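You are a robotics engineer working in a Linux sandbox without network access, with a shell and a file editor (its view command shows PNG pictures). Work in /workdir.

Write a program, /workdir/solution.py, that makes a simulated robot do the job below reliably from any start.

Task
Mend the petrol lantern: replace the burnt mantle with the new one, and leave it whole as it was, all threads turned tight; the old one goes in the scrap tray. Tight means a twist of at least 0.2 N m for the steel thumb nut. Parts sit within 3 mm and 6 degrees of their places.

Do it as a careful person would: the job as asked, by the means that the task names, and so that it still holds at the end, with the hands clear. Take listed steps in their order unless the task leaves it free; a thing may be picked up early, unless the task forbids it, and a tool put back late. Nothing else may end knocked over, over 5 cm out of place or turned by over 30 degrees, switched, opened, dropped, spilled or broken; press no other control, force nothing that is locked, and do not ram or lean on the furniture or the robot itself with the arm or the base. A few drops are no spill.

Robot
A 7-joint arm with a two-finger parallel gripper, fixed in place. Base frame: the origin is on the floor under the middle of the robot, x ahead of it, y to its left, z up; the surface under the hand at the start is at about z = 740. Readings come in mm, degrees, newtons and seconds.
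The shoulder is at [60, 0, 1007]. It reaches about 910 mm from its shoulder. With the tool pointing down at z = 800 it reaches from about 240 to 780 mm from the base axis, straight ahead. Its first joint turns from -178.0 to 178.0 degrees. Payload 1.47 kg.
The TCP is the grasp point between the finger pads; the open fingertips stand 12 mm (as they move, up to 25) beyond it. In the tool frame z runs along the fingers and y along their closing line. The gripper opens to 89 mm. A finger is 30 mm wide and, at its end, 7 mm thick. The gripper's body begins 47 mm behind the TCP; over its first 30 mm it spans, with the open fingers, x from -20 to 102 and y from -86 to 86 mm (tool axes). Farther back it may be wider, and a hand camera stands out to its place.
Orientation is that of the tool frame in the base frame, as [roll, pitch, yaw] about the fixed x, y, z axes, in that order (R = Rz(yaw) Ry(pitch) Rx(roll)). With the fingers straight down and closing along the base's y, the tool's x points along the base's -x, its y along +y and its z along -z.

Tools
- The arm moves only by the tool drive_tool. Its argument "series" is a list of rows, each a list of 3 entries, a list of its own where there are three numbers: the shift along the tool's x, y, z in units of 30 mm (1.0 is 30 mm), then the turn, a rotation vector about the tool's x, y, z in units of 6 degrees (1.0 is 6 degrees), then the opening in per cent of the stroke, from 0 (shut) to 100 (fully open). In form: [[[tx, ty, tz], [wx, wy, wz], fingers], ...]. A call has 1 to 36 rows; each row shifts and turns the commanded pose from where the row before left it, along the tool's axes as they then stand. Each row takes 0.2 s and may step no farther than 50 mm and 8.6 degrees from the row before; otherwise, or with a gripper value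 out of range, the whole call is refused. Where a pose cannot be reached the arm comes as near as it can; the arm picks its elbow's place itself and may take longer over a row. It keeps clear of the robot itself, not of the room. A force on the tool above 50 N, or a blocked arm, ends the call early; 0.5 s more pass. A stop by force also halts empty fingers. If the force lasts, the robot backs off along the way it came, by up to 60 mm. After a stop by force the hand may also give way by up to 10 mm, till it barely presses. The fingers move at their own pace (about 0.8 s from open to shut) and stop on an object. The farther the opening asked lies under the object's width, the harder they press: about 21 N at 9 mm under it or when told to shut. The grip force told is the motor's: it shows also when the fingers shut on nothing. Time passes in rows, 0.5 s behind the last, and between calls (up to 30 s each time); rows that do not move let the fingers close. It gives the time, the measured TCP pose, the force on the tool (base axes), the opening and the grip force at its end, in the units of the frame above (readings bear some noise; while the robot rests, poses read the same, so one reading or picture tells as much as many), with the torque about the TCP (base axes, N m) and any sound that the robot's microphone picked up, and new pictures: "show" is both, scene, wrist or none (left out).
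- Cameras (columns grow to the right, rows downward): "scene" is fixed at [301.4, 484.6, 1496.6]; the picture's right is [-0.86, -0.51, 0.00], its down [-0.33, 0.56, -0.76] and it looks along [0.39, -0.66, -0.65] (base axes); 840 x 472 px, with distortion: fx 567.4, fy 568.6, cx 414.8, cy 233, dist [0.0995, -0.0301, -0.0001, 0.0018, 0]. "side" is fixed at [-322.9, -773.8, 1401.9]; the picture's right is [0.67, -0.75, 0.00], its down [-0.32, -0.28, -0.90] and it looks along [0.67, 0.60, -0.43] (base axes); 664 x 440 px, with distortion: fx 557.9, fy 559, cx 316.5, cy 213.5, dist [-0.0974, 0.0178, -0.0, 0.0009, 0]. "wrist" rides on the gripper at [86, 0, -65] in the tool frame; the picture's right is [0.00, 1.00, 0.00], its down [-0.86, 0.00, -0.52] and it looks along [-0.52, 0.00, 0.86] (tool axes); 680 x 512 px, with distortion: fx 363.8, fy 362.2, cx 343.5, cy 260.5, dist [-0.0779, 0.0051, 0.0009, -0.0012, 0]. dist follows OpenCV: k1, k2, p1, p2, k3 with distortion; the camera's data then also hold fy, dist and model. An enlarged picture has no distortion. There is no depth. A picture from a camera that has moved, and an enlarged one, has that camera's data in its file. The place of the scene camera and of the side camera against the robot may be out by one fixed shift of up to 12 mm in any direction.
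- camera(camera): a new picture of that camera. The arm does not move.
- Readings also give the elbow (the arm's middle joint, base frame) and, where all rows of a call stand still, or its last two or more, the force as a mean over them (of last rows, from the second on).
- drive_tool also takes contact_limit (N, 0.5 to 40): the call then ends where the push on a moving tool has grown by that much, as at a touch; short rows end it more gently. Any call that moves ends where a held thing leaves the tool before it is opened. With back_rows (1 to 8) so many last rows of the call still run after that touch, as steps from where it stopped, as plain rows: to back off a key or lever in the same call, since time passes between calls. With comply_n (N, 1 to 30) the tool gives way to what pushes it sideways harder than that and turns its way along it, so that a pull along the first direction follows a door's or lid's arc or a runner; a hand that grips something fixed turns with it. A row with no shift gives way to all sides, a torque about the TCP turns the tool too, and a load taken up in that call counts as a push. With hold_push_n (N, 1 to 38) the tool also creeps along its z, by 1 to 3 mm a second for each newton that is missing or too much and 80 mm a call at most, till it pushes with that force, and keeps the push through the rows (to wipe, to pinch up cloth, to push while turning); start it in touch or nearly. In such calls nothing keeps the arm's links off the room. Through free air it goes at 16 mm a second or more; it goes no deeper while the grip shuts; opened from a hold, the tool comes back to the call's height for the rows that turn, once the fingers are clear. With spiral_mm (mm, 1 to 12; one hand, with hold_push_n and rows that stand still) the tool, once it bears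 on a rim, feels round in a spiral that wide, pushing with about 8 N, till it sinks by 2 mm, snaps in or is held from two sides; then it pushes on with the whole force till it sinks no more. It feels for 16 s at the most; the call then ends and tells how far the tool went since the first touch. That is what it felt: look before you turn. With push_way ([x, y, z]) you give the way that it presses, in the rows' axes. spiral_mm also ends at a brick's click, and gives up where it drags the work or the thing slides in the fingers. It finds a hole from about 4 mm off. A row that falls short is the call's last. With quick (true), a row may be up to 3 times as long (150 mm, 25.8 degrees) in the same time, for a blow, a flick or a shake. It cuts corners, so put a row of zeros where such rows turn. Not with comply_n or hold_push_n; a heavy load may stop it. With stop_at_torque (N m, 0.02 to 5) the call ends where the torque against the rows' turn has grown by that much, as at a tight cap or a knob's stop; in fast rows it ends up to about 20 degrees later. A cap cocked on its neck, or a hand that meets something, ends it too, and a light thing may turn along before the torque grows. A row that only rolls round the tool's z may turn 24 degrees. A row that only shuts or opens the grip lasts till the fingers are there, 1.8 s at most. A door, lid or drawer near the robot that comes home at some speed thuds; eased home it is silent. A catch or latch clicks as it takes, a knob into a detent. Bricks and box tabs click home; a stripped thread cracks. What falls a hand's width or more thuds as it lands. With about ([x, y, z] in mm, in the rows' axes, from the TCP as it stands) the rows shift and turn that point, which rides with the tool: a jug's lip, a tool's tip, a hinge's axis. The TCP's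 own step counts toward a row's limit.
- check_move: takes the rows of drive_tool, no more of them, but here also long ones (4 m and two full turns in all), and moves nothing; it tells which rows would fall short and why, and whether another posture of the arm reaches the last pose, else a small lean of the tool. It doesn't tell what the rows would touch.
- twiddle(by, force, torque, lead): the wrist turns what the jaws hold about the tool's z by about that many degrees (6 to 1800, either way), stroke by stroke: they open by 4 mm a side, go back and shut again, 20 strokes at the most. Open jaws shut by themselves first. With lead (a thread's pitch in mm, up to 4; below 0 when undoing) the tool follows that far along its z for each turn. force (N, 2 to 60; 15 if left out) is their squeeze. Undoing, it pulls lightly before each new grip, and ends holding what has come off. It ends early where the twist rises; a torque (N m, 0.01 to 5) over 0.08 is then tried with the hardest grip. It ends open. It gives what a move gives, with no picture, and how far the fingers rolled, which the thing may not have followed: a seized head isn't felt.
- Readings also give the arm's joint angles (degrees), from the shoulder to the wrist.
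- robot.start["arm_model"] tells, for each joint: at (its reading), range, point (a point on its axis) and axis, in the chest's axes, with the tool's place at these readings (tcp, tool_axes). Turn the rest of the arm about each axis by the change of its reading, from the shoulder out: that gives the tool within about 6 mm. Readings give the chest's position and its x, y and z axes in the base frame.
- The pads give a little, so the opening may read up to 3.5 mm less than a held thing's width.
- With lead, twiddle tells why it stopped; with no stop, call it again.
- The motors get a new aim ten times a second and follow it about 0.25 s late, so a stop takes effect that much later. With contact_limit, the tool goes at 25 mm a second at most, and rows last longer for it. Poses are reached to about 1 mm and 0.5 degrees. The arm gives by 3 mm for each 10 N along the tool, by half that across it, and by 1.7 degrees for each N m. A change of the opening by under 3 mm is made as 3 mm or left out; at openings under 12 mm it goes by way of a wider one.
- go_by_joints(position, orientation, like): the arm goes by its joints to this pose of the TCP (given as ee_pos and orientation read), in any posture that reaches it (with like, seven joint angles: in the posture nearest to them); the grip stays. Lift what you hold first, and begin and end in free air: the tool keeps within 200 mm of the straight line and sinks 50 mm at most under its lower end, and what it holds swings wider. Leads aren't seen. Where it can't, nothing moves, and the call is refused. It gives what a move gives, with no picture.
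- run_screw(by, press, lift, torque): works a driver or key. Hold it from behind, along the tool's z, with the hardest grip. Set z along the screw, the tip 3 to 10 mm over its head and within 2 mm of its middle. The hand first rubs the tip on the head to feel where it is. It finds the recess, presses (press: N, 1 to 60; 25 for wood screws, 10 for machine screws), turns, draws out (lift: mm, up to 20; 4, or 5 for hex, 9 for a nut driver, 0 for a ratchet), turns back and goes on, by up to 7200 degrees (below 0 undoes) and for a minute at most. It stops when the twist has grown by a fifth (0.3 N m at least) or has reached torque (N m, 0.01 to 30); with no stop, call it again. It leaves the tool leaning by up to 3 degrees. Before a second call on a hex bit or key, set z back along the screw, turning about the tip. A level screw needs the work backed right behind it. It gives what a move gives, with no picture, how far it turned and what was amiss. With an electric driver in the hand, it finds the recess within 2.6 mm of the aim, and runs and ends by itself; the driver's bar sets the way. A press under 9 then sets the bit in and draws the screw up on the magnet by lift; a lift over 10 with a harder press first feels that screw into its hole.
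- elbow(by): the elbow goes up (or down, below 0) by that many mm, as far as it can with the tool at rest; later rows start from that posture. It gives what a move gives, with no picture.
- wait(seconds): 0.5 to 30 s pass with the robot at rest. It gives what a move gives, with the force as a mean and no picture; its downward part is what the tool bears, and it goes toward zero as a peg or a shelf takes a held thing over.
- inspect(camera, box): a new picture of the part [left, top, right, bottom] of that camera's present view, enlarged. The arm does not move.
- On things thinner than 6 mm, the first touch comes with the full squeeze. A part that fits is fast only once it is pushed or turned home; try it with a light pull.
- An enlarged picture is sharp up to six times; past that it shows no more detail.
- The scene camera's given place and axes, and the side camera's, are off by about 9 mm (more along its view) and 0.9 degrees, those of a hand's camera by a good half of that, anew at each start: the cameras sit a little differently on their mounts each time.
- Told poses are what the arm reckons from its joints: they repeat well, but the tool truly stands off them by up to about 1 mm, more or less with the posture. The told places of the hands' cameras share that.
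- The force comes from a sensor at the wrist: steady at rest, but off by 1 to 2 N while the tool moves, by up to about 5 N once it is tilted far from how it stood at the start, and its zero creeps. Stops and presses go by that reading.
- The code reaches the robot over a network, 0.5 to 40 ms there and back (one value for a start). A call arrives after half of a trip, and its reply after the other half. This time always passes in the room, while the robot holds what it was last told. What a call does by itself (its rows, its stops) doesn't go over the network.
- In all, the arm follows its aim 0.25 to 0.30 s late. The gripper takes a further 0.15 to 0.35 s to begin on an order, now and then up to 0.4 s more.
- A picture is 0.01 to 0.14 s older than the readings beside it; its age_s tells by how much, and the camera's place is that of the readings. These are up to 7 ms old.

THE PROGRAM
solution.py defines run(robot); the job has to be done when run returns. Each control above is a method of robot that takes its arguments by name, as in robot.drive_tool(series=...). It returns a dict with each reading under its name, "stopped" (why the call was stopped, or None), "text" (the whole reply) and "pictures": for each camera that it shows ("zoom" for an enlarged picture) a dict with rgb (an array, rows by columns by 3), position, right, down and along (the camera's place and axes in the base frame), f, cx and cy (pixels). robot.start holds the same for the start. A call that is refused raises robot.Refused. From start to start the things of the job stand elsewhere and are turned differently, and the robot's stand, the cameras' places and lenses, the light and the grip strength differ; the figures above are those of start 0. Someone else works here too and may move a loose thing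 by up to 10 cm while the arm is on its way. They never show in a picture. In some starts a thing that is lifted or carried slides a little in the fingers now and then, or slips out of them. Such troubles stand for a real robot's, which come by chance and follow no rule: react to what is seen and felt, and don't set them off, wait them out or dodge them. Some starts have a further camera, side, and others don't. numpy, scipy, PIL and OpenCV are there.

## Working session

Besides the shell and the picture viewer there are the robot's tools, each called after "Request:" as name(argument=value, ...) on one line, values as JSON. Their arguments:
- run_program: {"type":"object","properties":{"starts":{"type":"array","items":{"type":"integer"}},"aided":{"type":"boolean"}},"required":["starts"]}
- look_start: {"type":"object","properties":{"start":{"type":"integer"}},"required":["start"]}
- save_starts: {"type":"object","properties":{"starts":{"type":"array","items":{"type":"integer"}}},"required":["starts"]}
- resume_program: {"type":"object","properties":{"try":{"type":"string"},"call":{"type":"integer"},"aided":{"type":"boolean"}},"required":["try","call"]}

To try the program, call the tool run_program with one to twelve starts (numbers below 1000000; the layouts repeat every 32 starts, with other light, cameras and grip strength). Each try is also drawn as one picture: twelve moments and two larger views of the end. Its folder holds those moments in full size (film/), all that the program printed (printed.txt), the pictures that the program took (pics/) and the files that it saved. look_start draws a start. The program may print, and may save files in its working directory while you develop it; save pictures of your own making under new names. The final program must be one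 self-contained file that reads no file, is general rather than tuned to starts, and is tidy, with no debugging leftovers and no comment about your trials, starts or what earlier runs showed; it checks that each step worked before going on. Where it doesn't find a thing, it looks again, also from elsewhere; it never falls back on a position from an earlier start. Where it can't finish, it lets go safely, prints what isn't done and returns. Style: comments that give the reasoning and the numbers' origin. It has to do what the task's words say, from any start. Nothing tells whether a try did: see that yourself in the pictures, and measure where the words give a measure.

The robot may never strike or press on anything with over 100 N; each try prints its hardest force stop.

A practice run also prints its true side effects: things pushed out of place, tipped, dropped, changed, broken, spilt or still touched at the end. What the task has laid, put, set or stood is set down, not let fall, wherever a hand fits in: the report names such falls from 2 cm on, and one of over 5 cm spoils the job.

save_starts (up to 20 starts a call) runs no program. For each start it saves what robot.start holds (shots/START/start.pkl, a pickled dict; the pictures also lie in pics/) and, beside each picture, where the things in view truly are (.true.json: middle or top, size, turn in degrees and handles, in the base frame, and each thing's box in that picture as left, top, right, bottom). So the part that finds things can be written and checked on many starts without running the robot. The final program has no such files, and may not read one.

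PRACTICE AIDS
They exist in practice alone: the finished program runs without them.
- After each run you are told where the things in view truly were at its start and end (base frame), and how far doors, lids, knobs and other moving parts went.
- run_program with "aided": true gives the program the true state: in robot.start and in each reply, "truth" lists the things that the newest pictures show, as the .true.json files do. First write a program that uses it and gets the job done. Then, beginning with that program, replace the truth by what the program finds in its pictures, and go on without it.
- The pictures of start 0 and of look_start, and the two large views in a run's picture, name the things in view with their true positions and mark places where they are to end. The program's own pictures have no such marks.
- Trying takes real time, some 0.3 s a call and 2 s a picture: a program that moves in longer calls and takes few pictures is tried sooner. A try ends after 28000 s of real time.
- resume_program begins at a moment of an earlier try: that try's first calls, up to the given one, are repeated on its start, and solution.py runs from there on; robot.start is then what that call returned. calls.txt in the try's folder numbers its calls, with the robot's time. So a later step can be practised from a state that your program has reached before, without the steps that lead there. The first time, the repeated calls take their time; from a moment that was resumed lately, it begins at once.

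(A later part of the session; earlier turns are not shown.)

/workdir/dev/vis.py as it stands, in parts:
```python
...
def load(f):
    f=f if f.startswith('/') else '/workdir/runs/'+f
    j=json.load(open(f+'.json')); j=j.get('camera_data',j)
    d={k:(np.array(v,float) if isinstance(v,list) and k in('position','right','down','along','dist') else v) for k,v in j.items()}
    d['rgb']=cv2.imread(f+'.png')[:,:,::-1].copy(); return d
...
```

```bash
cd /workdir; python3 -c "
import pickle,numpy as np
s=pickle.load(open('shots/0/start.pkl','rb'))
print({k:v for k,v in s.items() if k not in('pictures','text','truth')})
"; cat layouts.txt | cut -c1-220; cat dev/arm2.py
```

```text
{'stopped': None, 't': 0.0, 'ee_pos': [316.5, -304.5, 1202.3], 'orientation': [-180.0, 0.0, -180.0], 'force': [-0.2, -0.2, -0.1], 'moment': [0.02, -0.02, 0.0], 'gripper_width': 88.8, 'gripper_force': 0.1, 'joint angles': [-23.4, -10.7, -22.2, 88.2, -4.1, 101.7, 133.9], 'elbow': [46.1, -15.9, 1303.9], 'chest position': [-0.2, -0.0, 1006.8], 'chest axes': [[1.0, 0.0, 0.0], [0.0, 1.0, 0.0], [0.0, 0.0, 1.0]], 'arm_model': {'at': [-23.36, -10.68, -22.24, 88.18, -4.11, 101.72, 133.91], 'range': [[-175.0, 175.0], [-116.0, 118.0], [-175.0, 175.0], [-3.0, 181.0], [-175.0, 175.0], [-95.0, 178.0], [-175.0, 175.0]], 'point': [[60.0, 0.0, 0.0], [60.0, 0.0, 0.0], [10.1, 21.5, 287.9], [46.1, -15.6, 296.9], [263.9, -249.8, 442.0], [263.9, -249.8, 442.0], [316.5, -304.5, 345.0]], 'axis': [[0.0, 0.0, 1.0], [0.3965, 0.918, 0.0], [-0.1701, 0.0735, 0.9827], [0.7085, 0.7023, 0.0701], [0.6792, -0.7054, 0.2026], [0.7204, 0.6936, 0.0], [-0.0004, 0.0004, -1.0]], 'slides': [False, False, False, False, False, False, False], 'tcp': [316.5, -304.5, 195.2], 'tool_axes': [[-1.0, -0.0001, 0.0004], [-0.0001, 1.0, 0.0004], [-0.0004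, 0.0004, -1.0]]}}
0 [316.5, -304.5, 1202.3] [-180.0, 0.0, -180.0] [-0.2, -0.0, 1006.8] ['scene', 'wrist', 'side'] [-23.4, -10.7, -22.2, 88.2, -4.1, 101.7, 133.9]
      ('red petrol lantern', (616.0, -164.0, 843.0)) ([144.0, 144.0, 206.0], -99.0)
      ('new mantle', (424.0, -348.0, 763.0)) ([26.0, 26.0, 46.0], -147.0)
      ('glass globe', (616.0, -164.0, 886.0)) ([58.0, 58.0, 82.0], -99.0)
      ('lantern hood', (616.0, -164.0, 953.0)) ([132.0, 82.0, 48.0], -99.0)
      ('steel thumb nut', (624.0, -111.0, 941.0)) ([25.0, 25.0, 18.0], -99.0)
      ('steel thumb nut', (608.0, -216.0, 941.0)) ([25.0, 25.0, 18.0], -99.0)
      ('burnt mantle', (616.0, -164.0, 882.0)) ([26.0, 26.0, 46.0], -99.0)
      ('lamp scrap', (560.0, 40.0, 744.0)) ([124.0, 104.0], -90.0)
1 [11.6, -391.3, 1213.7] [-180.0, 0.0, 180.0] [-0.1, 0.0, 1007.1] ['scene', 'wrist', 'side'] [-96.5, -9.4, -0.4, 85.8, -0.1, 103.6, 83.1]
      ('red petrol lantern', (330.0, -530.0, 843.0)) ([144.0, 144.0, 206.0], 174.0)
      ('new mantle', (393.0, -720.0, 763.0)) ([26.0, 26.0, 46.0], -128.0)
      ('glass globe', (330.0, -530.0, 886.0)) ([58.0, 58.0, 82.0], 174.0)
      ('lantern hood', (330.0, -530.0, 953.0)) ([132.0, 82.0, 48.0], 174.0)
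      ('steel thumb nut', (382.0, -536.0, 941.0)) ([25.0, 25.0, 18.0], 174.0)
      ('steel thumb nut', (277.0, -525.0, 941.0)) ([25.0, 25.0, 18.0], 174.0)
      ('burnt mantle', (330.0, -530.0, 882.0)) ([26.0, 26.0, 46.0], 174.0)
      ('lamp scrap', (566.0, -438.0, 744.0)) ([124.0, 104.0], -135.0)
2 [193.6, -349.2, 1120.5] [-179.9, -0.1, -179.9] [0.1, -0.1, 1007.1] ['scene', 'wrist', 'side'] [-68.8, -19.3, -0.1, 111.2, -0.2, 88.1, 110.9]
      ('red petrol lantern', (430.0, -493.0, 843.0)) ([144.0, 144.0, 206.0], -95.0)
      ('new mantle', (278.0, -705.0, 763.0)) ([26.0, 26.0, 46.0], -78.0)
      ('glass globe', (430.0, -493.0, 886.0)) ([58.0, 58.0, 82.0], -95.0)
      ('lantern hood', (430.0, -493.0, 953.0)) ([132.0, 82.0, 48.0], -95.0)
      ('steel thumb nut', (435.0, -441.0, 941.0)) ([25.0, 25.0, 18.0], -95.0)
      ('steel thumb nut', (425.0, -546.0, 941.0)) ([25.0, 25.0, 18.0], -95.0)
      ('burnt mantle', (430.0, -493.0, 882.0)) ([26.0, 26.0, 46.0], -95.0)
      ('lamp scrap', (636.0, -368.0, 744.0)) ([124.0, 104.0], -135.0)
3 [407.9, -272.4, 1188.2] [-180.0, -0.1, 179.9] [0.1, -0.2, 1006.9] ['scene', 'wrist', 'side'] [-21.7, -2.2, -15.8, 82.6, -0.6, 99.7, 142.5]
      ('red petrol lantern', (505.0, -3.0, 843.0)) ([144.0, 144.0, 206.0], -55.0)
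      ('new mantle', (425.0, -176.0, 763.0)) ([26.0, 26.0, 46.0], 68.0)
      ('glass globe', (505.0, -3.0, 886.0)) ([58.0, 58.0, 82.0], -55.0)
      ('lantern hood', (505.0, -3.0, 953.0)) ([132.0, 82.0, 48.0], -55.0)
      ('steel thumb nut', (475.0, 41.0, 941.0)) ([25.0, 25.0, 18.0], -55.0)
      ('steel thumb nut', (536.0, -46.0, 941.0)) ([25.0, 25.0, 18.0], -55.0)
      ('burnt mantle', (505.0, -3.0, 882.0)) ([26.0, 26.0, 46.0], -55.0)
      ('lamp scrap', (560.0, 240.0, 744.0)) ([124.0, 104.0], -90.0)
4 [380.0, -41.2, 1207.8] [179.9, 0.0, 180.0] [0.1, -0.1, 1007.1] ['scene', 'wrist', 'side'] [-93.9, -46.1, 41.5, 96.2, 32.6, 117.5, 134.1]
      ('red petrol lantern', (384.0, -525.0, 843.0)) ([144.0, 144.0, 206.0], -128.0)
      ('new mantle', (274.0, -578.0, 763.0)) ([26.0, 26.0, 46.0], -43.0)
      ('glass globe', (384.0, -525.0, 886.0)) ([58.0, 58.0, 82.0], -128.0)
      ('lantern hood', (384.0, -525.0, 953.0)) ([132.0, 82.0, 48.0], -128.0)
      ('steel thumb nut', (416.0, -484.0, 941.0)) ([25.0, 25.0, 18.0], -128.0)
      ('steel thumb nut', (351.0, -567.0, 941.0)) ([25.0, 25.0, 18.0], -128.0)
      ('burnt mantle', (384.0, -525.0, 882.0)) ([26.0, 26.0, 46.0], -128.0)
      ('lamp scrap', (530.0, -403.0, 744.0)) ([124.0, 104.0], -135.0)
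5 [353.6, -124.8, 1131.6] [180.0, 0.0, 179.9] [-0.0, 0.1, 1007.0] ['scene', 'wrist', 'side'] [-95.5, -48.2, 40.6, 114.6, 30.0, 103.8, 122.1]
      ('red petrol lantern', (666.0, -173.0, 843.0)) ([144.0, 144.0, 206.0], -93.0)
      ('new mantle', (510.0, -287.0, 763.0)) ([26.0, 26.0, 46.0], 160.0)
      ('glass globe', (666.0, -173.0, 886.0)) ([58.0, 58.0, 82.0], -93.0)
      ('lantern hood', (666.0, -173.0, 953.0)) ([132.0, 82.0, 48.0], -93.0)
      ('steel thumb nut', (668.0, -121.0, 941.0)) ([25.0, 25.0, 18.0], -93.0)
      ('steel thumb nut', (663.0, -226.0, 941.0)) ([25.0, 25.0, 18.0], -93.0)
      ('burnt mantle', (666.0, -173.0, 882.0)) ([26.0, 26.0, 46.0], -93.0)
      ('lamp scrap', (572.0, 53.0, 744.0)) ([124.0, 104.0], 110.0)
      ('mantle block', (520.0, -210.0, 756.0)) ([60.0, 60.0, 32.0], -90.0)
6 [455.9, -176.7, 1108.8] [180.0, -0.1, 180.0] [-0.2, 0.2, 1007.0] ['scene', 'wrist', 'side'] [-52.4, -9.1, 25.5, 102.4, 3.9, 85.9, 152.5]
      ('red petrol lantern', (262.0, -472.0, 843.0)) ([144.0, 144.0, 206.0], 177.0)
      ('new mantle', (335.0, -625.0, 763.0)) ([26.0, 26.0, 46.0], 64.0)
      ('glass globe', (262.0, -472.0, 886.0)) ([58.0, 58.0, 82.0], 177.0)
      ('lantern hood', (262.0, -472.0, 953.0)) ([132.0, 82.0, 48.0], 177.0)
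      ('steel thumb nut', (315.0, -475.0, 941.0)) ([25.0, 25.0, 18.0], 177.0)
      ('steel thumb nut', (209.0, -470.0, 941.0)) ([25.0, 25.0, 18.0], 177.0)
      ('burnt mantle', (262.0, -472.0, 882.0)) ([26.0, 26.0, 46.0], 177.0)
      ('lamp scrap', (460.0, -403.0, 744.0)) ([124.0, 104.0], -135.0)
      ('scrap tray', (460.0, -403.0, 754.0)) ([130.0, 110.0, 28.0], -135.0)
7 [369.5, -102.5, 1135.6] [180.0, 0.0, 179.9] [0.0, 0.0, 1006.9] ['scene', 'wrist', 'side'] [-92.6, -47.5, 41.9, 112.8, 30.5, 104.2, 126.9]
      ('red petrol lantern', (406.0, -475.0, 843.0)) ([144.0, 144.0, 206.0], -86.0)
      ('new mantle', (216.0, -543.0, 763.0)) ([26.0, 26.0, 46.0], -141.0)
      ('glass globe', (406.0, -475.0, 886.0)) ([58.0, 58.0, 82.0], -86.0)
      ('lantern hood', (406.0, -475.0, 953.0)) ([132.0, 82.0, 48.0], -86.0)
      ('steel thumb nut', (402.0, -422.0, 941.0)) ([25.0, 25.0, 18.0], -86.0)
      ('steel thumb nut', (410.0, -527.0, 941.0)) ([25.0, 25.0, 18.0], -86.0)
      ('burnt mantle', (406.0, -475.0, 882.0)) ([26.0, 26.0, 46.0], -86.0)
      ('lamp scrap', (601.0, -332.0, 744.0)) ([124.0, 104.0], -135.0)
8 [359.7, -204.9, 1113.0] [180.0, 0.0, -180.0] [-0.1, 0.0, 1007.1] ['scene', 'wrist', 'side'] [-30.0, -21.6, -3.4, 114.3, -1.3, 87.3, 146.9]
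      ('red petrol lantern', (366.0, -593.0, 843.0)) ([144.0, 144.0, 206.0], 164.0)
      ('new mantle', (153.0, -705.0, 763.0)) ([26.0, 26.0, 46.0], -80.0)
      ('glass globe', (366.0, -593.0, 886.0)) ([58.0, 58.0, 82.0], 164.0)
      ('lantern hood', (366.0, -593.0, 953.0)) ([132.0, 82.0, 48.0], 164.0)
      ('steel thumb nut', (417.0, -607.0, 941.0)) ([25.0, 25.0, 18.0], 164.0)
      ('steel thumb nut', (315.0, -578.0, 941.0)) ([25.0, 25.0, 18.0], 164.0)
      ('burnt mantle', (366.0, -593.0, 882.0)) ([26.0, 26.0, 46.0], 164.0)
      ('lamp scrap', (530.0, -403.0, 744.0)) ([124.0, 104.0], -135.0)
      ('scrap tray', (530.0, -403.0, 754.0)) ([130.0, 110.0, 28.0], -135.0)
9 [365.3, -31.8, 1206.7] [180.0, -0.2, 180.0] [0.1, -0.0, 1007.1] ['scene', 'wrist', 'side'] [-96.3, -51.0, 38.9, 97.9, 34.5, 121.0, 130.1]
      ('red petrol lantern', (523.0, -454.0, 843.0)) ([144.0, 144.0, 206.0], -156.0)
      ('new mantle', (364.0, -479.0, 763.0)) ([26.0, 26.0, 46.0], -56.0)
      ('glass globe', (523.0, -454.0, 886.0)) ([58.0, 58.0, 82.0], -156.0)
      ('lantern hood', (523.0, -454.0, 953.0)) ([132.0, 82.0, 48.0], -156.0)
      ('steel thumb nut', (572.0, -432.0, 941.0)) ([25.0, 25.0, 18.0], -156.0)
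      ('steel thumb nut', (475.0, -476.0, 941.0)) ([25.0, 25.0, 18.0], -156.0)
      ('burnt mantle', (523.0, -454.0, 882.0)) ([26.0, 26.0, 46.0], -156.0)
      ('lamp scrap', (636.0, -297.0, 744.0)) ([124.0, 104.0], -135.0)
10 [86.9, -485.9, 1106.5] [-179.8, 0.1, 179.9] [0.1, 0.1, 1007.1] ['scene', 'wrist', 'side'] [-83.0, 2.1, -3.9, 91.7, 0.2, 86.1, 93.1]
      ('red petrol lantern', (389.0, -507.0, 843.0)) ([144.0, 144.0, 206.0], 170.0)
      ('new mantle', (180.0, -546.0, 763.0)) ([26.0, 26.0, 46.0], 174.0)
      ('glass globe', (389.0, -507.0, 886.0)) ([58.0, 58.0, 82.0], 170.0)
      ('lantern hood', (389.0, -507.0, 953.0)) ([132.0, 82.0, 48.0], 170.0)
      ('steel thumb nut', (441.0, -517.0, 941.0)) ([25.0, 25.0, 18.0], 170.0)
      ('steel thumb nut', (337.0, -498.0, 941.0)) ([25.0, 25.0, 18.0], 170.0)
      ('burnt mantle', (389.0, -507.0, 882.0)) ([26.0, 26.0, 46.0], 170.0)
      ('lamp scrap', (530.0, -332.0, 744.0)) ([124.0, 104.0], -135.0)
      ('mantle block', (219.0, -587.0, 756.0)) ([60.0, 60.0, 32.0], -135.0)
11 [316.1, -53.3, 1191.1] [-180.0, 0.0, -179.9] [-0.1, -0.0, 1007.0] ['scene', 'wrist', 'side'] [-88.2, -52.8, 31.7, 107.8, 28.1, 117.4, 126.0]
      ('red petrol lantern', (596.0, -92.0, 843.0)) ([144.0, 144.0, 206.0], -55.0)
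      ('new mantle', (458.0, -230.0, 763.0)) ([26.0, 26.0, 46.0], -43.0)
      ('glass globe', (596.0, -92.0, 886.0)) ([58.0, 58.0, 82.0], -55.0)
      ('lantern hood', (596.0, -92.0, 953.0)) ([132.0, 82.0, 48.0], -55.0)
      ('steel thumb nut', (566.0, -49.0, 941.0)) ([25.0, 25.0, 18.0], -55.0)
      ('steel thumb nut', (627.0, -135.0, 941.0)) ([25.0, 25.0, 18.0], -55.0)
      ('burnt mantle', (596.0, -92.0, 882.0)) ([26.0, 26.0, 46.0], -55.0)
      ('lamp scrap', (560.0, 140.0, 744.0)) ([124.0, 104.0], -90.0)
12 [299.8, -334.4, 1115.8] [-180.0, 0.0, -180.0] [-0.0, -0.1, 1006.8] ['scene', 'wrist', 'side'] [-53.2, -12.2, -1.0, 105.4, -0.2, 86.8, 125.8]
      ('red petrol lantern', (369.0, -518.0, 843.0)) ([144.0, 144.0, 206.0], 178.0)
      ('new mantle', (142.0, -695.0, 763.0)) ([26.0, 26.0, 46.0], 14.0)
      ('glass globe', (369.0, -518.0, 886.0)) ([58.0, 58.0, 82.0], 178.0)
      ('lantern hood', (369.0, -518.0, 953.0)) ([132.0, 82.0, 48.0], 178.0)
      ('steel thumb nut', (422.0, -520.0, 941.0)) ([25.0, 25.0, 18.0], 178.0)
      ('steel thumb nut', (316.0, -516.0, 941.0)) ([25.0, 25.0, 18.0], 178.0)
      ('burnt mantle', (369.0, -518.0, 882.0)) ([26.0, 26.0, 46.0], 178.0)
      ('lamp scrap', (530.0, -403.0, 744.0)) ([124.0, 104.0], -135.0)
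      ('scrap tray', (530.0, -403.0, 754.0)) ([130.0, 110.0, 28.0], -135.0)
13 [271.6, -360.7, 1189.0] [180.0, 0.0, 180.0] [-0.0, 0.0, 1007.1] ['scene', 'wrist', 'side'] [-59.3, -6.9, -0.3, 87.6, 0.0, 99.3, 120.4]
      ('red petrol lantern', (371.0, -594.0, 843.0)) ([144.0, 144.0, 206.0], -92.0)
      ('new mantle', (238.0, -736.0, 763.0)) ([26.0, 26.0, 46.0], 155.0)
      ('glass globe', (371.0, -594.0, 886.0)) ([58.0, 58.0, 82.0], -92.0)
      ('lantern hood', (371.0, -594.0, 953.0)) ([132.0, 82.0, 48.0], -92.0)
      ('steel thumb nut', (373.0, -541.0, 941.0)) ([25.0, 25.0, 18.0], -92.0)
      ('steel thumb nut', (369.0, -647.0, 941.0)) ([25.0, 25.0, 18.0], -92.0)
      ('burnt mantle', (371.0, -594.0, 882.0)) ([26.0, 26.0, 46.0], -92.0)
      ('lamp scrap', (530.0, -403.0, 744.0)) ([124.0, 104.0], -135.0)
14 [136.0, -442.3, 1126.6] [-180.0, 0.0, 180.0] [-0.1, 0.1, 1007.0] ['scene', 'wrist', 'side'] [-80.3, -4.6, 0.0, 95.9, 0.0, 88.8, 99.7]
      ('red petrol lantern', (401.0, -533.0, 843.0)) ([144.0, 144.0, 206.0], -130.0)
      ('new mantle', (437.0, -768.0, 753.0)) ([26.0, 26.0, 46.0], 51.0)
      ('glass globe', (401.0, -533.0, 886.0)) ([58.0, 58.0, 82.0], -130.0)
      ('lantern hood', (401.0, -533.0, 953.0)) ([132.0, 82.0, 48.0], -130.0)
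      ('steel thumb nut', (435.0, -493.0, 941.0)) ([25.0, 25.0, 18.0], -130.0)
      ('steel thumb nut', (367.0, -574.0, 941.0)) ([25.0, 25.0, 18.0], -130.0)
      ('burnt mantle', (401.0, -533.0, 882.0)) ([26.0, 26.0, 46.0], -130.0)
      ('lamp scrap', (601.0, -403.0, 744.0)) ([124.0, 104.0], -135.0)
15 [30.3, -461.7, 1165.4] [-180.0, 0.0, -179.9] [0.1, 0.1, 1007.0] ['scene', 'wrist', 'side'] [-91.7, 0.2, -2.0, 83.9, 0.0, 95.9, 86.3]
      ('red petrol lantern', (388.0, -463.0, 843.0)) ([144.0, 144.0, 206.0], -147.0)
      ('new mantle', (284.0, -780.0, 763.0)) ([26.0, 26.0, 46.0], 144.0)
      ('glass globe', (388.0, -463.0, 886.0)) ([58.0, 58.0, 82.0], -147.0)
      ('lantern hood', (388.0, -463.0, 953.0)) ([132.0, 82.0, 48.0], -147.0)
      ('steel thumb nut', (432.0, -434.0, 941.0)) ([25.0, 25.0, 18.0], -147.0)
      ('steel thumb nut', (343.0, -492.0, 941.0)) ([25.0, 25.0, 18.0], -147.0)
      ('burnt mantle', (388.0, -463.0, 882.0)) ([26.0, 26.0, 46.0], -147.0)
      ('lamp scrap', (636.0, -438.0, 744.0)) ([124.0, 104.0], -135.0)
16 [350.9, -302.0, 1164.7] [180.0, 0.1, -180.0] [-0.1, -0.1, 1007.0] ['scene', 'wrist', 'side'] [-15.7, -9.7, -26.5, 93.6, -4.3, 95.1, 137.7]
      ('red petrol lantern', (403.0, -466.0, 843.0)) ([144.0, 144.0, 206.0], -146.0)
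      ('new mantle', (400.0, -627.0, 763.0)) ([26.0, 26.0, 46.0], -47.0)
      ('glass globe', (403.0, -466.0, 886.0)) ([58.0, 58.0, 82.0], -146.0)
      ('lantern hood', (403.0, -466.0, 953.0)) ([132.0, 82.0, 48.0], -146.0)
      ('steel thumb nut', (447.0, -436.0, 941.0)) ([25.0, 25.0, 18.0], -146.0)
      ('steel thumb nut', (360.0, -496.0, 941.0)) ([25.0, 25.0, 18.0], -146.0)
      ('burnt mantle', (403.0, -466.0, 882.0)) ([26.0, 26.0, 46.0], -146.0)
      ('lamp scrap', (601.0, -332.0, 744.0)) ([124.0, 104.0], -135.0)
17 [350.6, -301.9, 1120.2] [180.0, 0.1, 180.0] [-0.1, 0.1, 1007.0] ['scene', 'wrist', 'side'] [-17.3, -12.0, -25.0, 103.2, -5.0, 87.7, 138.3]
      ('red petrol lantern', (417.0, -488.0, 843.0)) ([144.0, 144.0, 206.0], -140.0)
      ('new mantle', (193.0, -684.0, 763.0)) ([26.0, 26.0, 46.0], -168.0)
      ('glass globe', (417.0, -488.0, 886.0)) ([58.0, 58.0, 82.0], -140.0)
      ('lantern hood', (417.0, -488.0, 953.0)) ([132.0, 82.0, 48.0], -140.0)
      ('steel thumb nut', (458.0, -454.0, 941.0)) ([25.0, 25.0, 18.0], -140.0)
      ('steel thumb nut', (377.0, -521.0, 941.0)) ([25.0, 25.0, 18.0], -140.0)
      ('burnt mantle', (417.0, -488.0, 882.0)) ([26.0, 26.0, 46.0], -140.0)
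      ('lamp scrap', (566.0, -368.0, 744.0)) ([124.0, 104.0], -135.0)
      ('scrap tray', (566.0, -368.0, 754.0)) ([130.0, 110.0, 28.0], -135.0)
18 [318.2, 294.1, 1204.6] [180.0, 0.0, 179.9] [0.1, -0.0, 1007.0] ['scene', 'wrist', 'side'] [47.6, -10.9, 0.9, 88.9, 0.2, 101.9, -131.4]
      ('red petrol lantern', (502.0, -12.0, 843.0)) ([144.0, 144.0, 206.0], -132.0)
      ('new mantle', (556.0, -218.0, 753.0)) ([26.0, 26.0, 46.0], 75.0)
      ('glass globe', (502.0, -12.0, 886.0)) ([58.0, 58.0, 82.0], -132.0)
      ('lantern hood', (502.0, -12.0, 953.0)) ([132.0, 82.0, 48.0], -132.0)
      ('steel thumb nut', (537.0, 27.0, 941.0)) ([25.0, 25.0, 18.0], -132.0)
      ('steel thumb nut', (466.0, -52.0, 941.0)) ([25.0, 25.0, 18.0], -132.0)
      ('burnt mantle', (502.0, -12.0, 882.0)) ([26.0, 26.0, 46.0], -132.0)
      ('lamp scrap', (560.0, 190.0, 744.0)) ([124.0, 104.0], -90.0)
19 [236.0, -354.3, 1126.3] [180.0, 0.0, -179.9] [-0.3, -0.1, 1007.0] ['scene', 'wrist', 'side'] [-63.1, -14.9, -0.4, 106.2, -0.1, 88.7, 116.5]
      ('red petrol lantern', (482.0, -463.0, 843.0)) ([144.0, 144.0, 206.0], -122.0)
      ('new mantle', (269.0, -515.0, 763.0)) ([26.0, 26.0, 46.0], 17.0)
      ('glass globe', (482.0, -463.0, 886.0)) ([58.0, 58.0, 82.0], -122.0)
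      ('lantern hood', (482.0, -463.0, 953.0)) ([132.0, 82.0, 48.0], -122.0)
      ('steel thumb nut', (509.0, -418.0, 941.0)) ([25.0, 25.0, 18.0], -122.0)
      ('steel thumb nut', (454.0, -508.0, 941.0)) ([25.0, 25.0, 18.0], -122.0)
      ('burnt mantle', (482.0, -463.0, 882.0)) ([26.0, 26.0, 46.0], -122.0)
      ('lamp scrap', (601.0, -332.0, 744.0)) ([124.0, 104.0], -135.0)
      ('mantle block', (290.0, -587.0, 756.0)) ([60.0, 60.0, 32.0], -135.0)
20 [390.7, -23.9, 1162.0] [180.0, 0.0, 179.9] [-0.1, -0.1, 1007.0] ['scene', 'wrist', 'side'] [-80.4, -44.7, 42.2, 106.5, 29.7, 107.3, 142.1]
      ('red petrol lantern', (357.0, -468.0, 843.0)) ([144.0, 144.0, 206.0], -143.0)
      ('new mantle', (288.0, -657.0, 763.0)) ([26.0, 26.0, 46.0], -60.0)
      ('glass globe', (357.0, -468.0, 886.0)) ([58.0, 58.0, 82.0], -143.0)
      ('lantern hood', (357.0, -468.0, 953.0)) ([132.0, 82.0, 48.0], -143.0)
      ('steel thumb nut', (400.0, -436.0, 941.0)) ([25.0, 25.0, 18.0], -143.0)
      ('steel thumb nut', (315.0, -500.0, 941.0)) ([25.0, 25.0, 18.0], -143.0)
      ('burnt mantle', (357.0, -468.0, 882.0)) ([26.0, 26.0, 46.0], -143.0)
      ('lamp scrap', (530.0, -332.0, 744.0)) ([124.0, 104.0], -135.0)
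21 [316.9, -47.5, 1188.2] [-180.0, 0.0, -179.9] [-0.0, -0.1, 1007.1] ['scene', 'wrist', 'side'] [-87.9, -53.7, 31.9, 108.4, 28.7, 117.5, 126.4]
      ('red petrol lantern', (337.0, -545.0, 843.0)) ([144.0, 144.0, 206.0], -154.0)
      ('new mantle', (215.0, -666.0, 763.0)) ([26.0, 26.0, 46.0], 59.0)
      ('glass globe', (337.0, -545.0, 886.0)) ([58.0, 58.0, 82.0], -154.0)
      ('lantern hood', (337.0, -545.0, 953.0)) ([132.0, 82.0, 48.0], -154.0)
      ('steel thumb nut', (385.0, -522.0, 941.0)) ([25.0, 25.0, 18.0], -154.0)
      ('steel thumb nut', (290.0, -568.0, 941.0)) ([25.0, 25.0, 18.0], -154.0)
      ('burnt mantle', (337.0, -545.0, 882.0)) ([26.0, 26.0, 46.0], -154.0)
      ('lamp scrap', (495.0, -368.0, 744.0)) ([124.0, 104.0], -135.0)
22 [284.7, -342.1, 1116.6] [-180.0, 0.0, -180.0] [-0.1, -0.1, 1006.9] ['scene', 'wrist', 'side'] [-55.6, -12.6, -1.0, 105.7, -0.2, 87.0, 123.5]
      ('red petrol lantern', (239.0, -463.0, 843.0)) ([144.0, 144.0, 206.0], -162.0)
      ('new mantle', (17.0, -546.0, 753.0)) ([26.0, 26.0, 46.0], -167.0)
      ('glass globe', (239.0, -463.0, 886.0)) ([58.0, 58.0, 82.0], -162.0)
      ('lantern hood', (239.0, -463.0, 953.0)) ([132.0, 82.0, 48.0], -162.0)
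      ('steel thumb nut', (289.0, -447.0, 941.0)) ([25.0, 25.0, 18.0], -162.0)
      ('steel thumb nut', (189.0, -479.0, 941.0)) ([25.0, 25.0, 18.0], -162.0)
      ('burnt mantle', (239.0, -463.0, 882.0)) ([26.0, 26.0, 46.0], -162.0)
      ('lamp scrap', (460.0, -403.0, 744.0)) ([124.0, 104.0], -135.0)
      ('scrap tray', (460.0, -403.0, 754.0)) ([130.0, 110.0, 28.0], -135.0)
23 [356.4, -187.3, 1153.8] [180.0, 0.0, 180.0] [0.0, -0.2, 1007.0] ['scene', 'wrist', 'side'] [-29.6, -22.1, -2.0, 107.9, -0.8, 94.1, 148.5]
      ('red petrol lantern', (274.0, -481.0, 843.0)) ([144.0, 144.0, 206.0], -158.0)
      ('new mantle', (346.0, -694.0, 763.0)) ([26.0, 26.0, 46.0], -6.0)
      ('glass globe', (274.0, -481.0, 886.0)) ([58.0, 58.0, 82.0], -158.0)
      ('lantern hood', (274.0, -481.0, 953.0)) ([132.0, 82.0, 48.0], -158.0)
      ('steel thumb nut', (324.0, -461.0, 941.0)) ([25.0, 25.0, 18.0], -158.0)
      ('steel thumb nut', (225.0, -501.0, 941.0)) ([25.0, 25.0, 18.0], -158.0)
      ('burnt mantle', (274.0, -481.0, 882.0)) ([26.0, 26.0, 46.0], -158.0)
      ('lamp scrap', (495.0, -438.0, 744.0)) ([124.0, 104.0], -135.0)
24 [412.3, -129.0, 1115.5] [-180.0, 0.0, -180.0] [0.1, -0.0, 1007.0] ['scene', 'wrist', 'side'] [-100.2, -42.7, 51.2, 109.6, 32.4, 98.9, 127.9]
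      ('red petrol lantern', (393.0, -581.0, 843.0)) ([144.0, 144.0, 206.0], -120.0)
      ('new mantle', (77.0, -587.0, 753.0)) ([26.0, 26.0, 46.0], -51.0)
      ('glass globe', (393.0, -581.0, 886.0)) ([58.0, 58.0, 82.0], -120.0)
      ('lantern hood', (393.0, -581.0, 953.0)) ([132.0, 82.0, 48.0], -120.0)
      ('steel thumb nut', (419.0, -535.0, 941.0)) ([25.0, 25.0, 18.0], -120.0)
      ('steel thumb nut', (366.0, -627.0, 941.0)) ([25.0, 25.0, 18.0], -120.0)
      ('burnt mantle', (393.0, -581.0, 882.0)) ([26.0, 26.0, 46.0], -120.0)
      ('lamp scrap', (495.0, -368.0, 744.0)) ([124.0, 104.0], -135.0)
      ('scrap tray', (495.0, -368.0, 754.0)) ([130.0, 110.0, 28.0], -135.0)
25 [389.2, 250.3, 1118.4] [-180.0, 0.0, 180.0] [-0.0, 0.1, 1007.1] ['scene', 'wrist', 'side'] [41.7, -11.8, -3.9, 104.5, -0.8, 87.3, -142.1]
      ('red petrol lantern', (404.0, -73.0, 843.0)) ([144.0, 144.0, 206.0], -73.0)
      ('new mantle', (653.0, -70.0, 763.0)) ([26.0, 26.0, 46.0], -155.0)
      ('glass globe', (404.0, -73.0, 886.0)) ([58.0, 58.0, 82.0], -73.0)
      ('lantern hood', (404.0, -73.0, 953.0)) ([132.0, 82.0, 48.0], -73.0)
      ('steel thumb nut', (389.0, -22.0, 941.0)) ([25.0, 25.0, 18.0], -73.0)
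      ('steel thumb nut', (419.0, -124.0, 941.0)) ([25.0, 25.0, 18.0], -73.0)
      ('burnt mantle', (404.0, -73.0, 882.0)) ([26.0, 26.0, 46.0], -73.0)
      ('lamp scrap', (560.0, 140.0, 744.0)) ([124.0, 104.0], -90.0)
      ('scrap tray', (560.0, 140.0, 754.0)) ([130.0, 110.0, 28.0], -90.0)
26 [42.5, -389.4, 1192.6] [-179.9, 0.0, 179.8] [0.1, -0.0, 1007.1] ['scene', 'wrist', 'side'] [-90.8, -12.2, -1.5, 92.4, -0.3, 99.8, 87.9]
      ('red petrol lantern', (379.0, -586.0, 843.0)) ([144.0, 144.0, 206.0], -96.0)
      ('new mantle', (182.0, -574.0, 763.0)) ([26.0, 26.0, 46.0], -11.0)
      ('glass globe', (379.0, -586.0, 886.0)) ([58.0, 58.0, 82.0], -96.0)
      ('lantern hood', (379.0, -586.0, 953.0)) ([132.0, 82.0, 48.0], -96.0)
      ('steel thumb nut', (384.0, -534.0, 941.0)) ([25.0, 25.0, 18.0], -96.0)
      ('steel thumb nut', (373.0, -639.0, 941.0)) ([25.0, 25.0, 18.0], -96.0)
      ('burnt mantle', (379.0, -586.0, 882.0)) ([26.0, 26.0, 46.0], -96.0)
      ('lamp scrap', (530.0, -403.0, 744.0)) ([124.0, 104.0], -135.0)
27 [453.3, 95.5, 1136.1] [179.9, 0.1, 179.9] [-0.2, 0.0, 1006.8] ['scene', 'wrist', 'side'] [100.6, -38.2, -57.4, 100.4, -32.0, 100.6, -136.8]
      ('red petrol lantern', (655.0, -102.0, 843.0)) ([144.0, 144.0, 206.0], -76.0)
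      ('new mantle', (659.0, -237.0, 763.0)) ([26.0, 26.0, 46.0], 103.0)
      ('glass globe', (655.0, -102.0, 886.0)) ([58.0, 58.0, 82.0], -76.0)
      ('lantern hood', (655.0, -102.0, 953.0)) ([132.0, 82.0, 48.0], -76.0)
      ('steel thumb nut', (642.0, -51.0, 941.0)) ([25.0, 25.0, 18.0], -76.0)
      ('steel thumb nut', (668.0, -154.0, 941.0)) ([25.0, 25.0, 18.0], -76.0)
      ('burnt mantle', (655.0, -102.0, 882.0)) ([26.0, 26.0, 46.0], -76.0)
      ('lamp scrap', (560.0, 90.0, 744.0)) ([124.0, 104.0], -90.0)
      ('scrap tray', (560.0, 90.0, 754.0)) ([130.0, 110.0, 28.0], -90.0)
28 [369.3, 324.5, 1159.2] [180.0, 0.0, 179.9] [-0.1, -0.1, 1006.9] ['scene', 'wrist', 'side'] [45.9, -3.0, 0.5, 88.6, 0.0, 94.4, -133.6]
      ('red petrol lantern', (510.0, 15.0, 843.0)) ([144.0, 144.0, 206.0], -104.0)
      ('new mantle', (452.0, -270.0, 763.0)) ([26.0, 26.0, 46.0], 34.0)
      ('glass globe', (510.0, 15.0, 886.0)) ([58.0, 58.0, 82.0], -104.0)
      ('lantern hood', (510.0, 15.0, 953.0)) ([132.0, 82.0, 48.0], -104.0)
      ('steel thumb nut', (522.0, 67.0, 941.0)) ([25.0, 25.0, 18.0], -104.0)
      ('steel thumb nut', (498.0, -36.0, 941.0)) ([25.0, 25.0, 18.0], -104.0)
      ('burnt mantle', (510.0, 15.0, 882.0)) ([26.0, 26.0, 46.0], -104.0)
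      ('lamp scrap', (560.0, 190.0, 744.0)) ([124.0, 104.0], -90.0)
29 [356.2, -215.7, 1133.8] [179.9, 0.1, -179.9] [0.1, 0.0, 1007.0] ['scene', 'wrist', 'side'] [-36.8, -20.1, 0.5, 109.6, 0.3, 90.5, 143.6]
      ('red petrol lantern', (334.0, -505.0, 843.0)) ([144.0, 144.0, 206.0], -108.0)
      ('new mantle', (528.0, -606.0, 763.0)) ([26.0, 26.0, 46.0], 76.0)
      ('glass globe', (334.0, -505.0, 886.0)) ([58.0, 58.0, 82.0], -108.0)
      ('lantern hood', (334.0, -505.0, 953.0)) ([132.0, 82.0, 48.0], -108.0)
      ('steel thumb nut', (351.0, -455.0, 941.0)) ([25.0, 25.0, 18.0], -108.0)
      ('steel thumb nut', (318.0, -556.0, 941.0)) ([25.0, 25.0, 18.0], -108.0)
      ('burnt mantle', (334.0, -505.0, 882.0)) ([26.0, 26.0, 46.0], -108.0)
      ('lamp scrap', (566.0, -438.0, 744.0)) ([124.0, 104.0], -135.0)
30 [318.5, 257.8, 1200.2] [180.0, 0.1, -180.0] [0.0, 0.1, 1007.0] ['scene', 'wrist', 'side'] [42.9, -16.2, 1.6, 94.8, 0.4, 101.4, -135.5]
      ('red petrol lantern', (421.0, -78.0, 843.0)) ([144.0, 144.0, 206.0], -100.0)
      ('new mantle', (602.0, -89.0, 763.0)) ([26.0, 26.0, 46.0], 45.0)
      ('glass globe', (421.0, -78.0, 886.0)) ([58.0, 58.0, 82.0], -100.0)
      ('lantern hood', (421.0, -78.0, 953.0)) ([132.0, 82.0, 48.0], -100.0)
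      ('steel thumb nut', (429.0, -26.0, 941.0)) ([25.0, 25.0, 18.0], -100.0)
      ('steel thumb nut', (412.0, -130.0, 941.0)) ([25.0, 25.0, 18.0], -100.0)
      ('burnt mantle', (421.0, -78.0, 882.0)) ([26.0, 26.0, 46.0], -100.0)
      ('lamp scrap', (560.0, 90.0, 744.0)) ([124.0, 104.0], -90.0)
31 [246.7, -424.4, 1159.2] [-180.0, 0.0, 180.0] [0.2, 0.2, 1006.9] ['scene', 'wrist', 'side'] [-65.9, 0.1, -0.4, 85.1, 0.0, 94.9, 113.8]
      ('red petrol lantern', (440.0, -433.0, 843.0)) ([144.0, 144.0, 206.0], -175.0)
      ('new mantle', (157.0, -569.0, 763.0)) ([26.0, 26.0, 46.0], -134.0)
      ('glass globe', (440.0, -433.0, 886.0)) ([58.0, 58.0, 82.0], -175.0)
      ('lantern hood', (440.0, -433.0, 953.0)) ([132.0, 82.0, 48.0], -175.0)
      ('steel thumb nut', (493.0, -428.0, 941.0)) ([25.0, 25.0, 18.0], -175.0)
      ('steel thumb nut', (387.0, -437.0, 941.0)) ([25.0, 25.0, 18.0], -175.0)
      ('burnt mantle', (440.0, -433.0, 882.0)) ([26.0, 26.0, 46.0], -175.0)
      ('lamp scrap', (566.0, -297.0, 744.0)) ([124.0, 104.0], -135.0)
      ('mantle block', (255.0, -552.0, 756.0)) ([60.0, 60.0, 32.0], -135.0)
import numpy as np, cv2
from scipy.spatial.transform import Rotation
np.set_printoptions(suppress=True,precision=2,linewidth=200)
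UP=np.array([0,0,1.]); AXIS=np.array([60.,0.])
def turn(v): return Rotation.from_rotvec(v,degrees=True).as_matrix()
def wrap(a,span=360): return (a+span/2)%span-span/2
def heading(v): return np.degrees(np.arctan2(v[1],v[0]))
def azimuth(p): return heading(np.asarray(p)[:2]-AXIS)
def radius(p): return np.linalg.norm(np.asarray(p)[:2]-AXIS)
def way(a): return np.array([np.cos(np.radians(a)),np.sin(np.radians(a)),0])
def polar(r,a,z): return np.r_[AXIS,z]+r*way(a)
def tool(yaw,tilt=0): return turn(yaw*UP)@np.diag([1.,-1,-1])@turn([0,tilt,0])
def yaw_of(rot): return heading(rot[:,1])+90
class Hand:
    def __init__(s,robot):
        s.robot=robot; s.jaws=100.; s.read(robot.start)
    def read(s,r):
        s.reply=r
        s.pos=np.array(r['ee_pos'],float); s.rot=Rotation.from_euler('xyz',r['orientation'],degrees=True).as_matrix()
        s.joints=np.array(r['joint angles']); s.width=r['gripper_width']; s.force=np.array(r.get('mean force',r['force'])); s.moment=np.array(r['moment'])
        s.short=any(k.startswith('out of reach') for k in r)
        return r['stopped']
    def row(s,shift=(0,0,0),spin=(0,0,0)):
        return [[float(x)/30 for x in shift],[float(x)/6 for x in spin],s.jaws]
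    def drive(s,rows,**k):
        for i in range(0,len(rows),36):
            if s.read(s.robot.drive_tool(series=rows[i:i+36],**k)): return True
        return False
    def path(s,pos,rot,step):
        swing=wrap(yaw_of(rot)-yaw_of(s.rot))
        j7=s.joints[6]+wrap(azimuth(pos)-azimuth(s.pos))-swing
        if abs(j7)>168 and abs(swing)>5: swing+=360*np.sign(j7)
        lean=Rotation.from_matrix(s.rot.T@turn(-swing*UP)@rot).as_rotvec(degrees=True)
        shift=pos-s.pos
        n=int(max(np.ceil(np.linalg.norm(shift)/step),np.ceil((abs(swing)+np.linalg.norm(lean))/8),1))
        rows=[];now=s.rot
        for i in range(1,n+1):
            nxt=turn(swing*i/n*UP)@s.rot@turn(lean*i/n)
            rows.append(s.row(now.T@shift/n,Rotation.from_matrix(now.T@nxt).as_rotvec(degrees=True))); now=nxt
        return rows
    def move(s,pos,rot=None,step=40,tol=None,**k):
        rot=s.rot if rot is None else rot; pos=np.array(pos,float)
        if s.drive(s.path(pos,rot,step)+[s.row()],**k): return True
        for i in range(3):
            if tol is None or np.linalg.norm(pos-s.pos)<tol: break
            s.drive(s.path(pos,rot,step)+[s.row()])
    def shift(s,d,step=40,**k):
        n=int(np.ceil(np.linalg.norm(d)/step))
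        return s.drive([s.row(s.rot.T@np.array(d)/n)]*n+[s.row()],**k)
    def grip(s,mm):
        s.jaws=float(np.clip(mm/.888,0,100)); s.drive([s.row()])
    def zoom(s,pt,half):
        Ct=np.c_[[0,1,0],[-.855,0,-.518],[-.518,0,.855]]
        d=(s.rot@Ct).T@(np.array(pt)-s.pos-s.rot@[86,0,-65]); z=d[2]
        u=343+363*d[0]/z; v=260+363*d[1]/z; h=half*363/z
        return s.robot.inspect(camera='wrist',box=[int(max(0,u-h)),int(max(0,v-h*.75)),int(min(680,u+h)),int(min(512,v+h*.75))])
```

```bash
cd /workdir; ls runs | tail -14; for s in 1 22; do d=$(ls -d runs/019_start${s} 2>/dev/null); echo == $d; cat $d/printed.txt | head -5; grep -n "out of reach" $d/trace.txt | cut -c1-330 | head -8; done
```

```text
017_start7
018_start5
019_start1
019_start13
019_start14
019_start18
019_start2
019_start22
019_start24
019_start25
019_start30
019_start37
019_start43
019_start8
== runs/019_start1
Stopped: the arm does not reach a pose. Not done: put the new mantle on; put the globe on; put the hood on; screw the first nut on; screw the second nut on; check the lantern.
46:  41.3 move<travel 20  333.4 -587.3 1064.2 / 179.9 -6.7 28.7 F 0.0 0.0 0.0 M 0.01 w 88.9 q7 -93  {'out of reach, approached as far as the arm can': 'row 5 (row 5: the arm is stretched; short by 9.0 mm and 6.0 degrees)'} 
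323: 421.8 move<take_from_table 12 [4] 209.7 -436.0 830.4 / -179.7 0.2 -179.4 F -0.1 -0.2 -0.3 M 0.0 w 45.6 q7 62  {'out of reach, approached as far as the arm can': 'row 2 (row 2: joint 1 at its end (1 is at the shoulder); short by 6.0 mm and 0.0 degrees)'} 
327: 423.0 move<settle 4  210.9 -436.0 824.6 / -179.7 0.2 -179.4 F -0.2 -0.2 -0.1 M 0.0 w 45.6 q7 62  {'out of reach, approached as far as the arm can': 'row 1 (row 1: joint 1 at its end (1 is at the shoulder); short by 17.0 mm and 0.0 degrees)'} 
328: 423.8 move<settle 3  211.3 -435.4 820.6 / -179.7 0.2 -179.4 F -0.1 -0.3 -0.2 M 0.0 w 45.6 q7 62  {'out of reach, approached as far as the arm can': 'row 1 (row 1: joint 1 at its end (1 is at the shoulder); short by 34.0 mm and 1.0 degrees)'} 
329: 424.5 move<settle 3  211.7 -435.4 816.5 / -179.4 -0.2 -179.3 F 0.3 0.4 -0.2 M 0.0 w 45.6 q7 62  {'out of reach, approached as far as the arm can': 'row 1 (row 1: joint 1 at its end (1 is at the shoulder); short by 31.0 mm and 1.0 degrees)'} 
== runs/019_start22
Stopped: the arm does not reach a pose. Not done: put the new mantle on; put the globe on; put the hood on; screw the first nut on; screw the second nut on; check the lantern.
304: 402.2 move<travel 18  -3.4 -509.1 1040.4 / 179.9 -2.8 -101.9 F 0.1 -0.1 0.3 M 0.0 w 25.6 q7 175  {'out of reach, approached as far as the arm can': 'row 12 (row 12: joint 6, 7 at its end (1 is at the shoulder); short by 1.0 mm and 5.0 degrees)'}  | new mantle (-2, -503, 1017) y131 t33
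305: 403.4 move<travel 36  -4.4 -510.8 1030.6 / 180.0 -1.6 -85.7 F 0.2 0.1 0.0 M 0.0 w 25.6 q7 166  {'out of reach, approached as far as the arm can': 'row 3 (row 3: joint 5, 6 at its end (1 is at the shoulder); short by 4.0 mm and 5.0 degrees)'}  | new mantle (-5, -504, 1007) y147 t32
307: 412.0 move<settle 36  -9.7 -538.0 877.6 / 171.2 29.2 161.6 F 0.2 0.2 0.2 M -0.03 w 25.6 q7 -98  {'out of reach, approached as far as the arm can': 'row 24 (row 24: joint 6 at its end (1 is at the shoulder); short by 4.0 mm and 6.0 degrees)'}  | new mantle (8, -540, 862) y34 t8
308: 417.7 move<settle 36  -13.8 -542.0 846.7 / 176.5 29.8 -21.1 F -0.1 0.1 0.2 M 0.0 w 25.6 q7 98  {'out of reach, approached as far as the arm can': 'row 25 (row 25: joint 6 at its end (1 is at the shoulder); short by 2.0 mm and 5.0 degrees)'}  | new mantle (-30, -537, 830) y-152 t3
309: 418.4 move<settle 3  -13.2 -541.4 846.6 / 176.4 29.8 -21.6 F -0.2 0.1 0.2 M 0.01 w 25.6 q7 97  {'out of reach, approached as far as the arm can': 'row 1 (row 1: joint 6 at its end (1 is at the shoulder); short by 1.0 mm and 7.0 degrees)'}  | new mantle (-30, -536, 831) y-152 t3
310: 424.2 move<settle 36  -15.3 -540.8 832.7 / 179.2 30.1 177.2 F 0.1 0.0 0.3 M -0.01 w 25.6 q7 -116  {'out of reach, approached as far as the arm can': 'row 26 (row 26: the arm is stretched; short by 2.0 mm and 4.0 degrees)'}  | new mantle (2, -541, 816) y45 t1
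312: 425.6 move<rise 7  -15.2 -538.7 879.7 / 179.3 30.1 176.6 F 0.1 0.1 0.2 M -0.01 w 25.6 q7 -111  {'out of reach, approached as far as the arm can': 'row 2 (row 2: joint 6 at its end (1 is at the shoulder); short by 23.0 mm and 1.0 degrees)'}  | new mantle (3, -539, 864) y45 t1
313: 431.0 move<travel 36  -7.0 -516.8 987.4 / 179.3 30.3 -11.7 F -0.8 -0.2 -0.2 M -0.03 w 25.6 q7 87  {'out of reach, approached as far as the arm can': 'row 24 (row 24: joint 6 at its end (1 is at the shoulder); short by 1.0 mm and 3.0 degrees)'}  | new mantle (-24, -513, 971) y-143 t1
```

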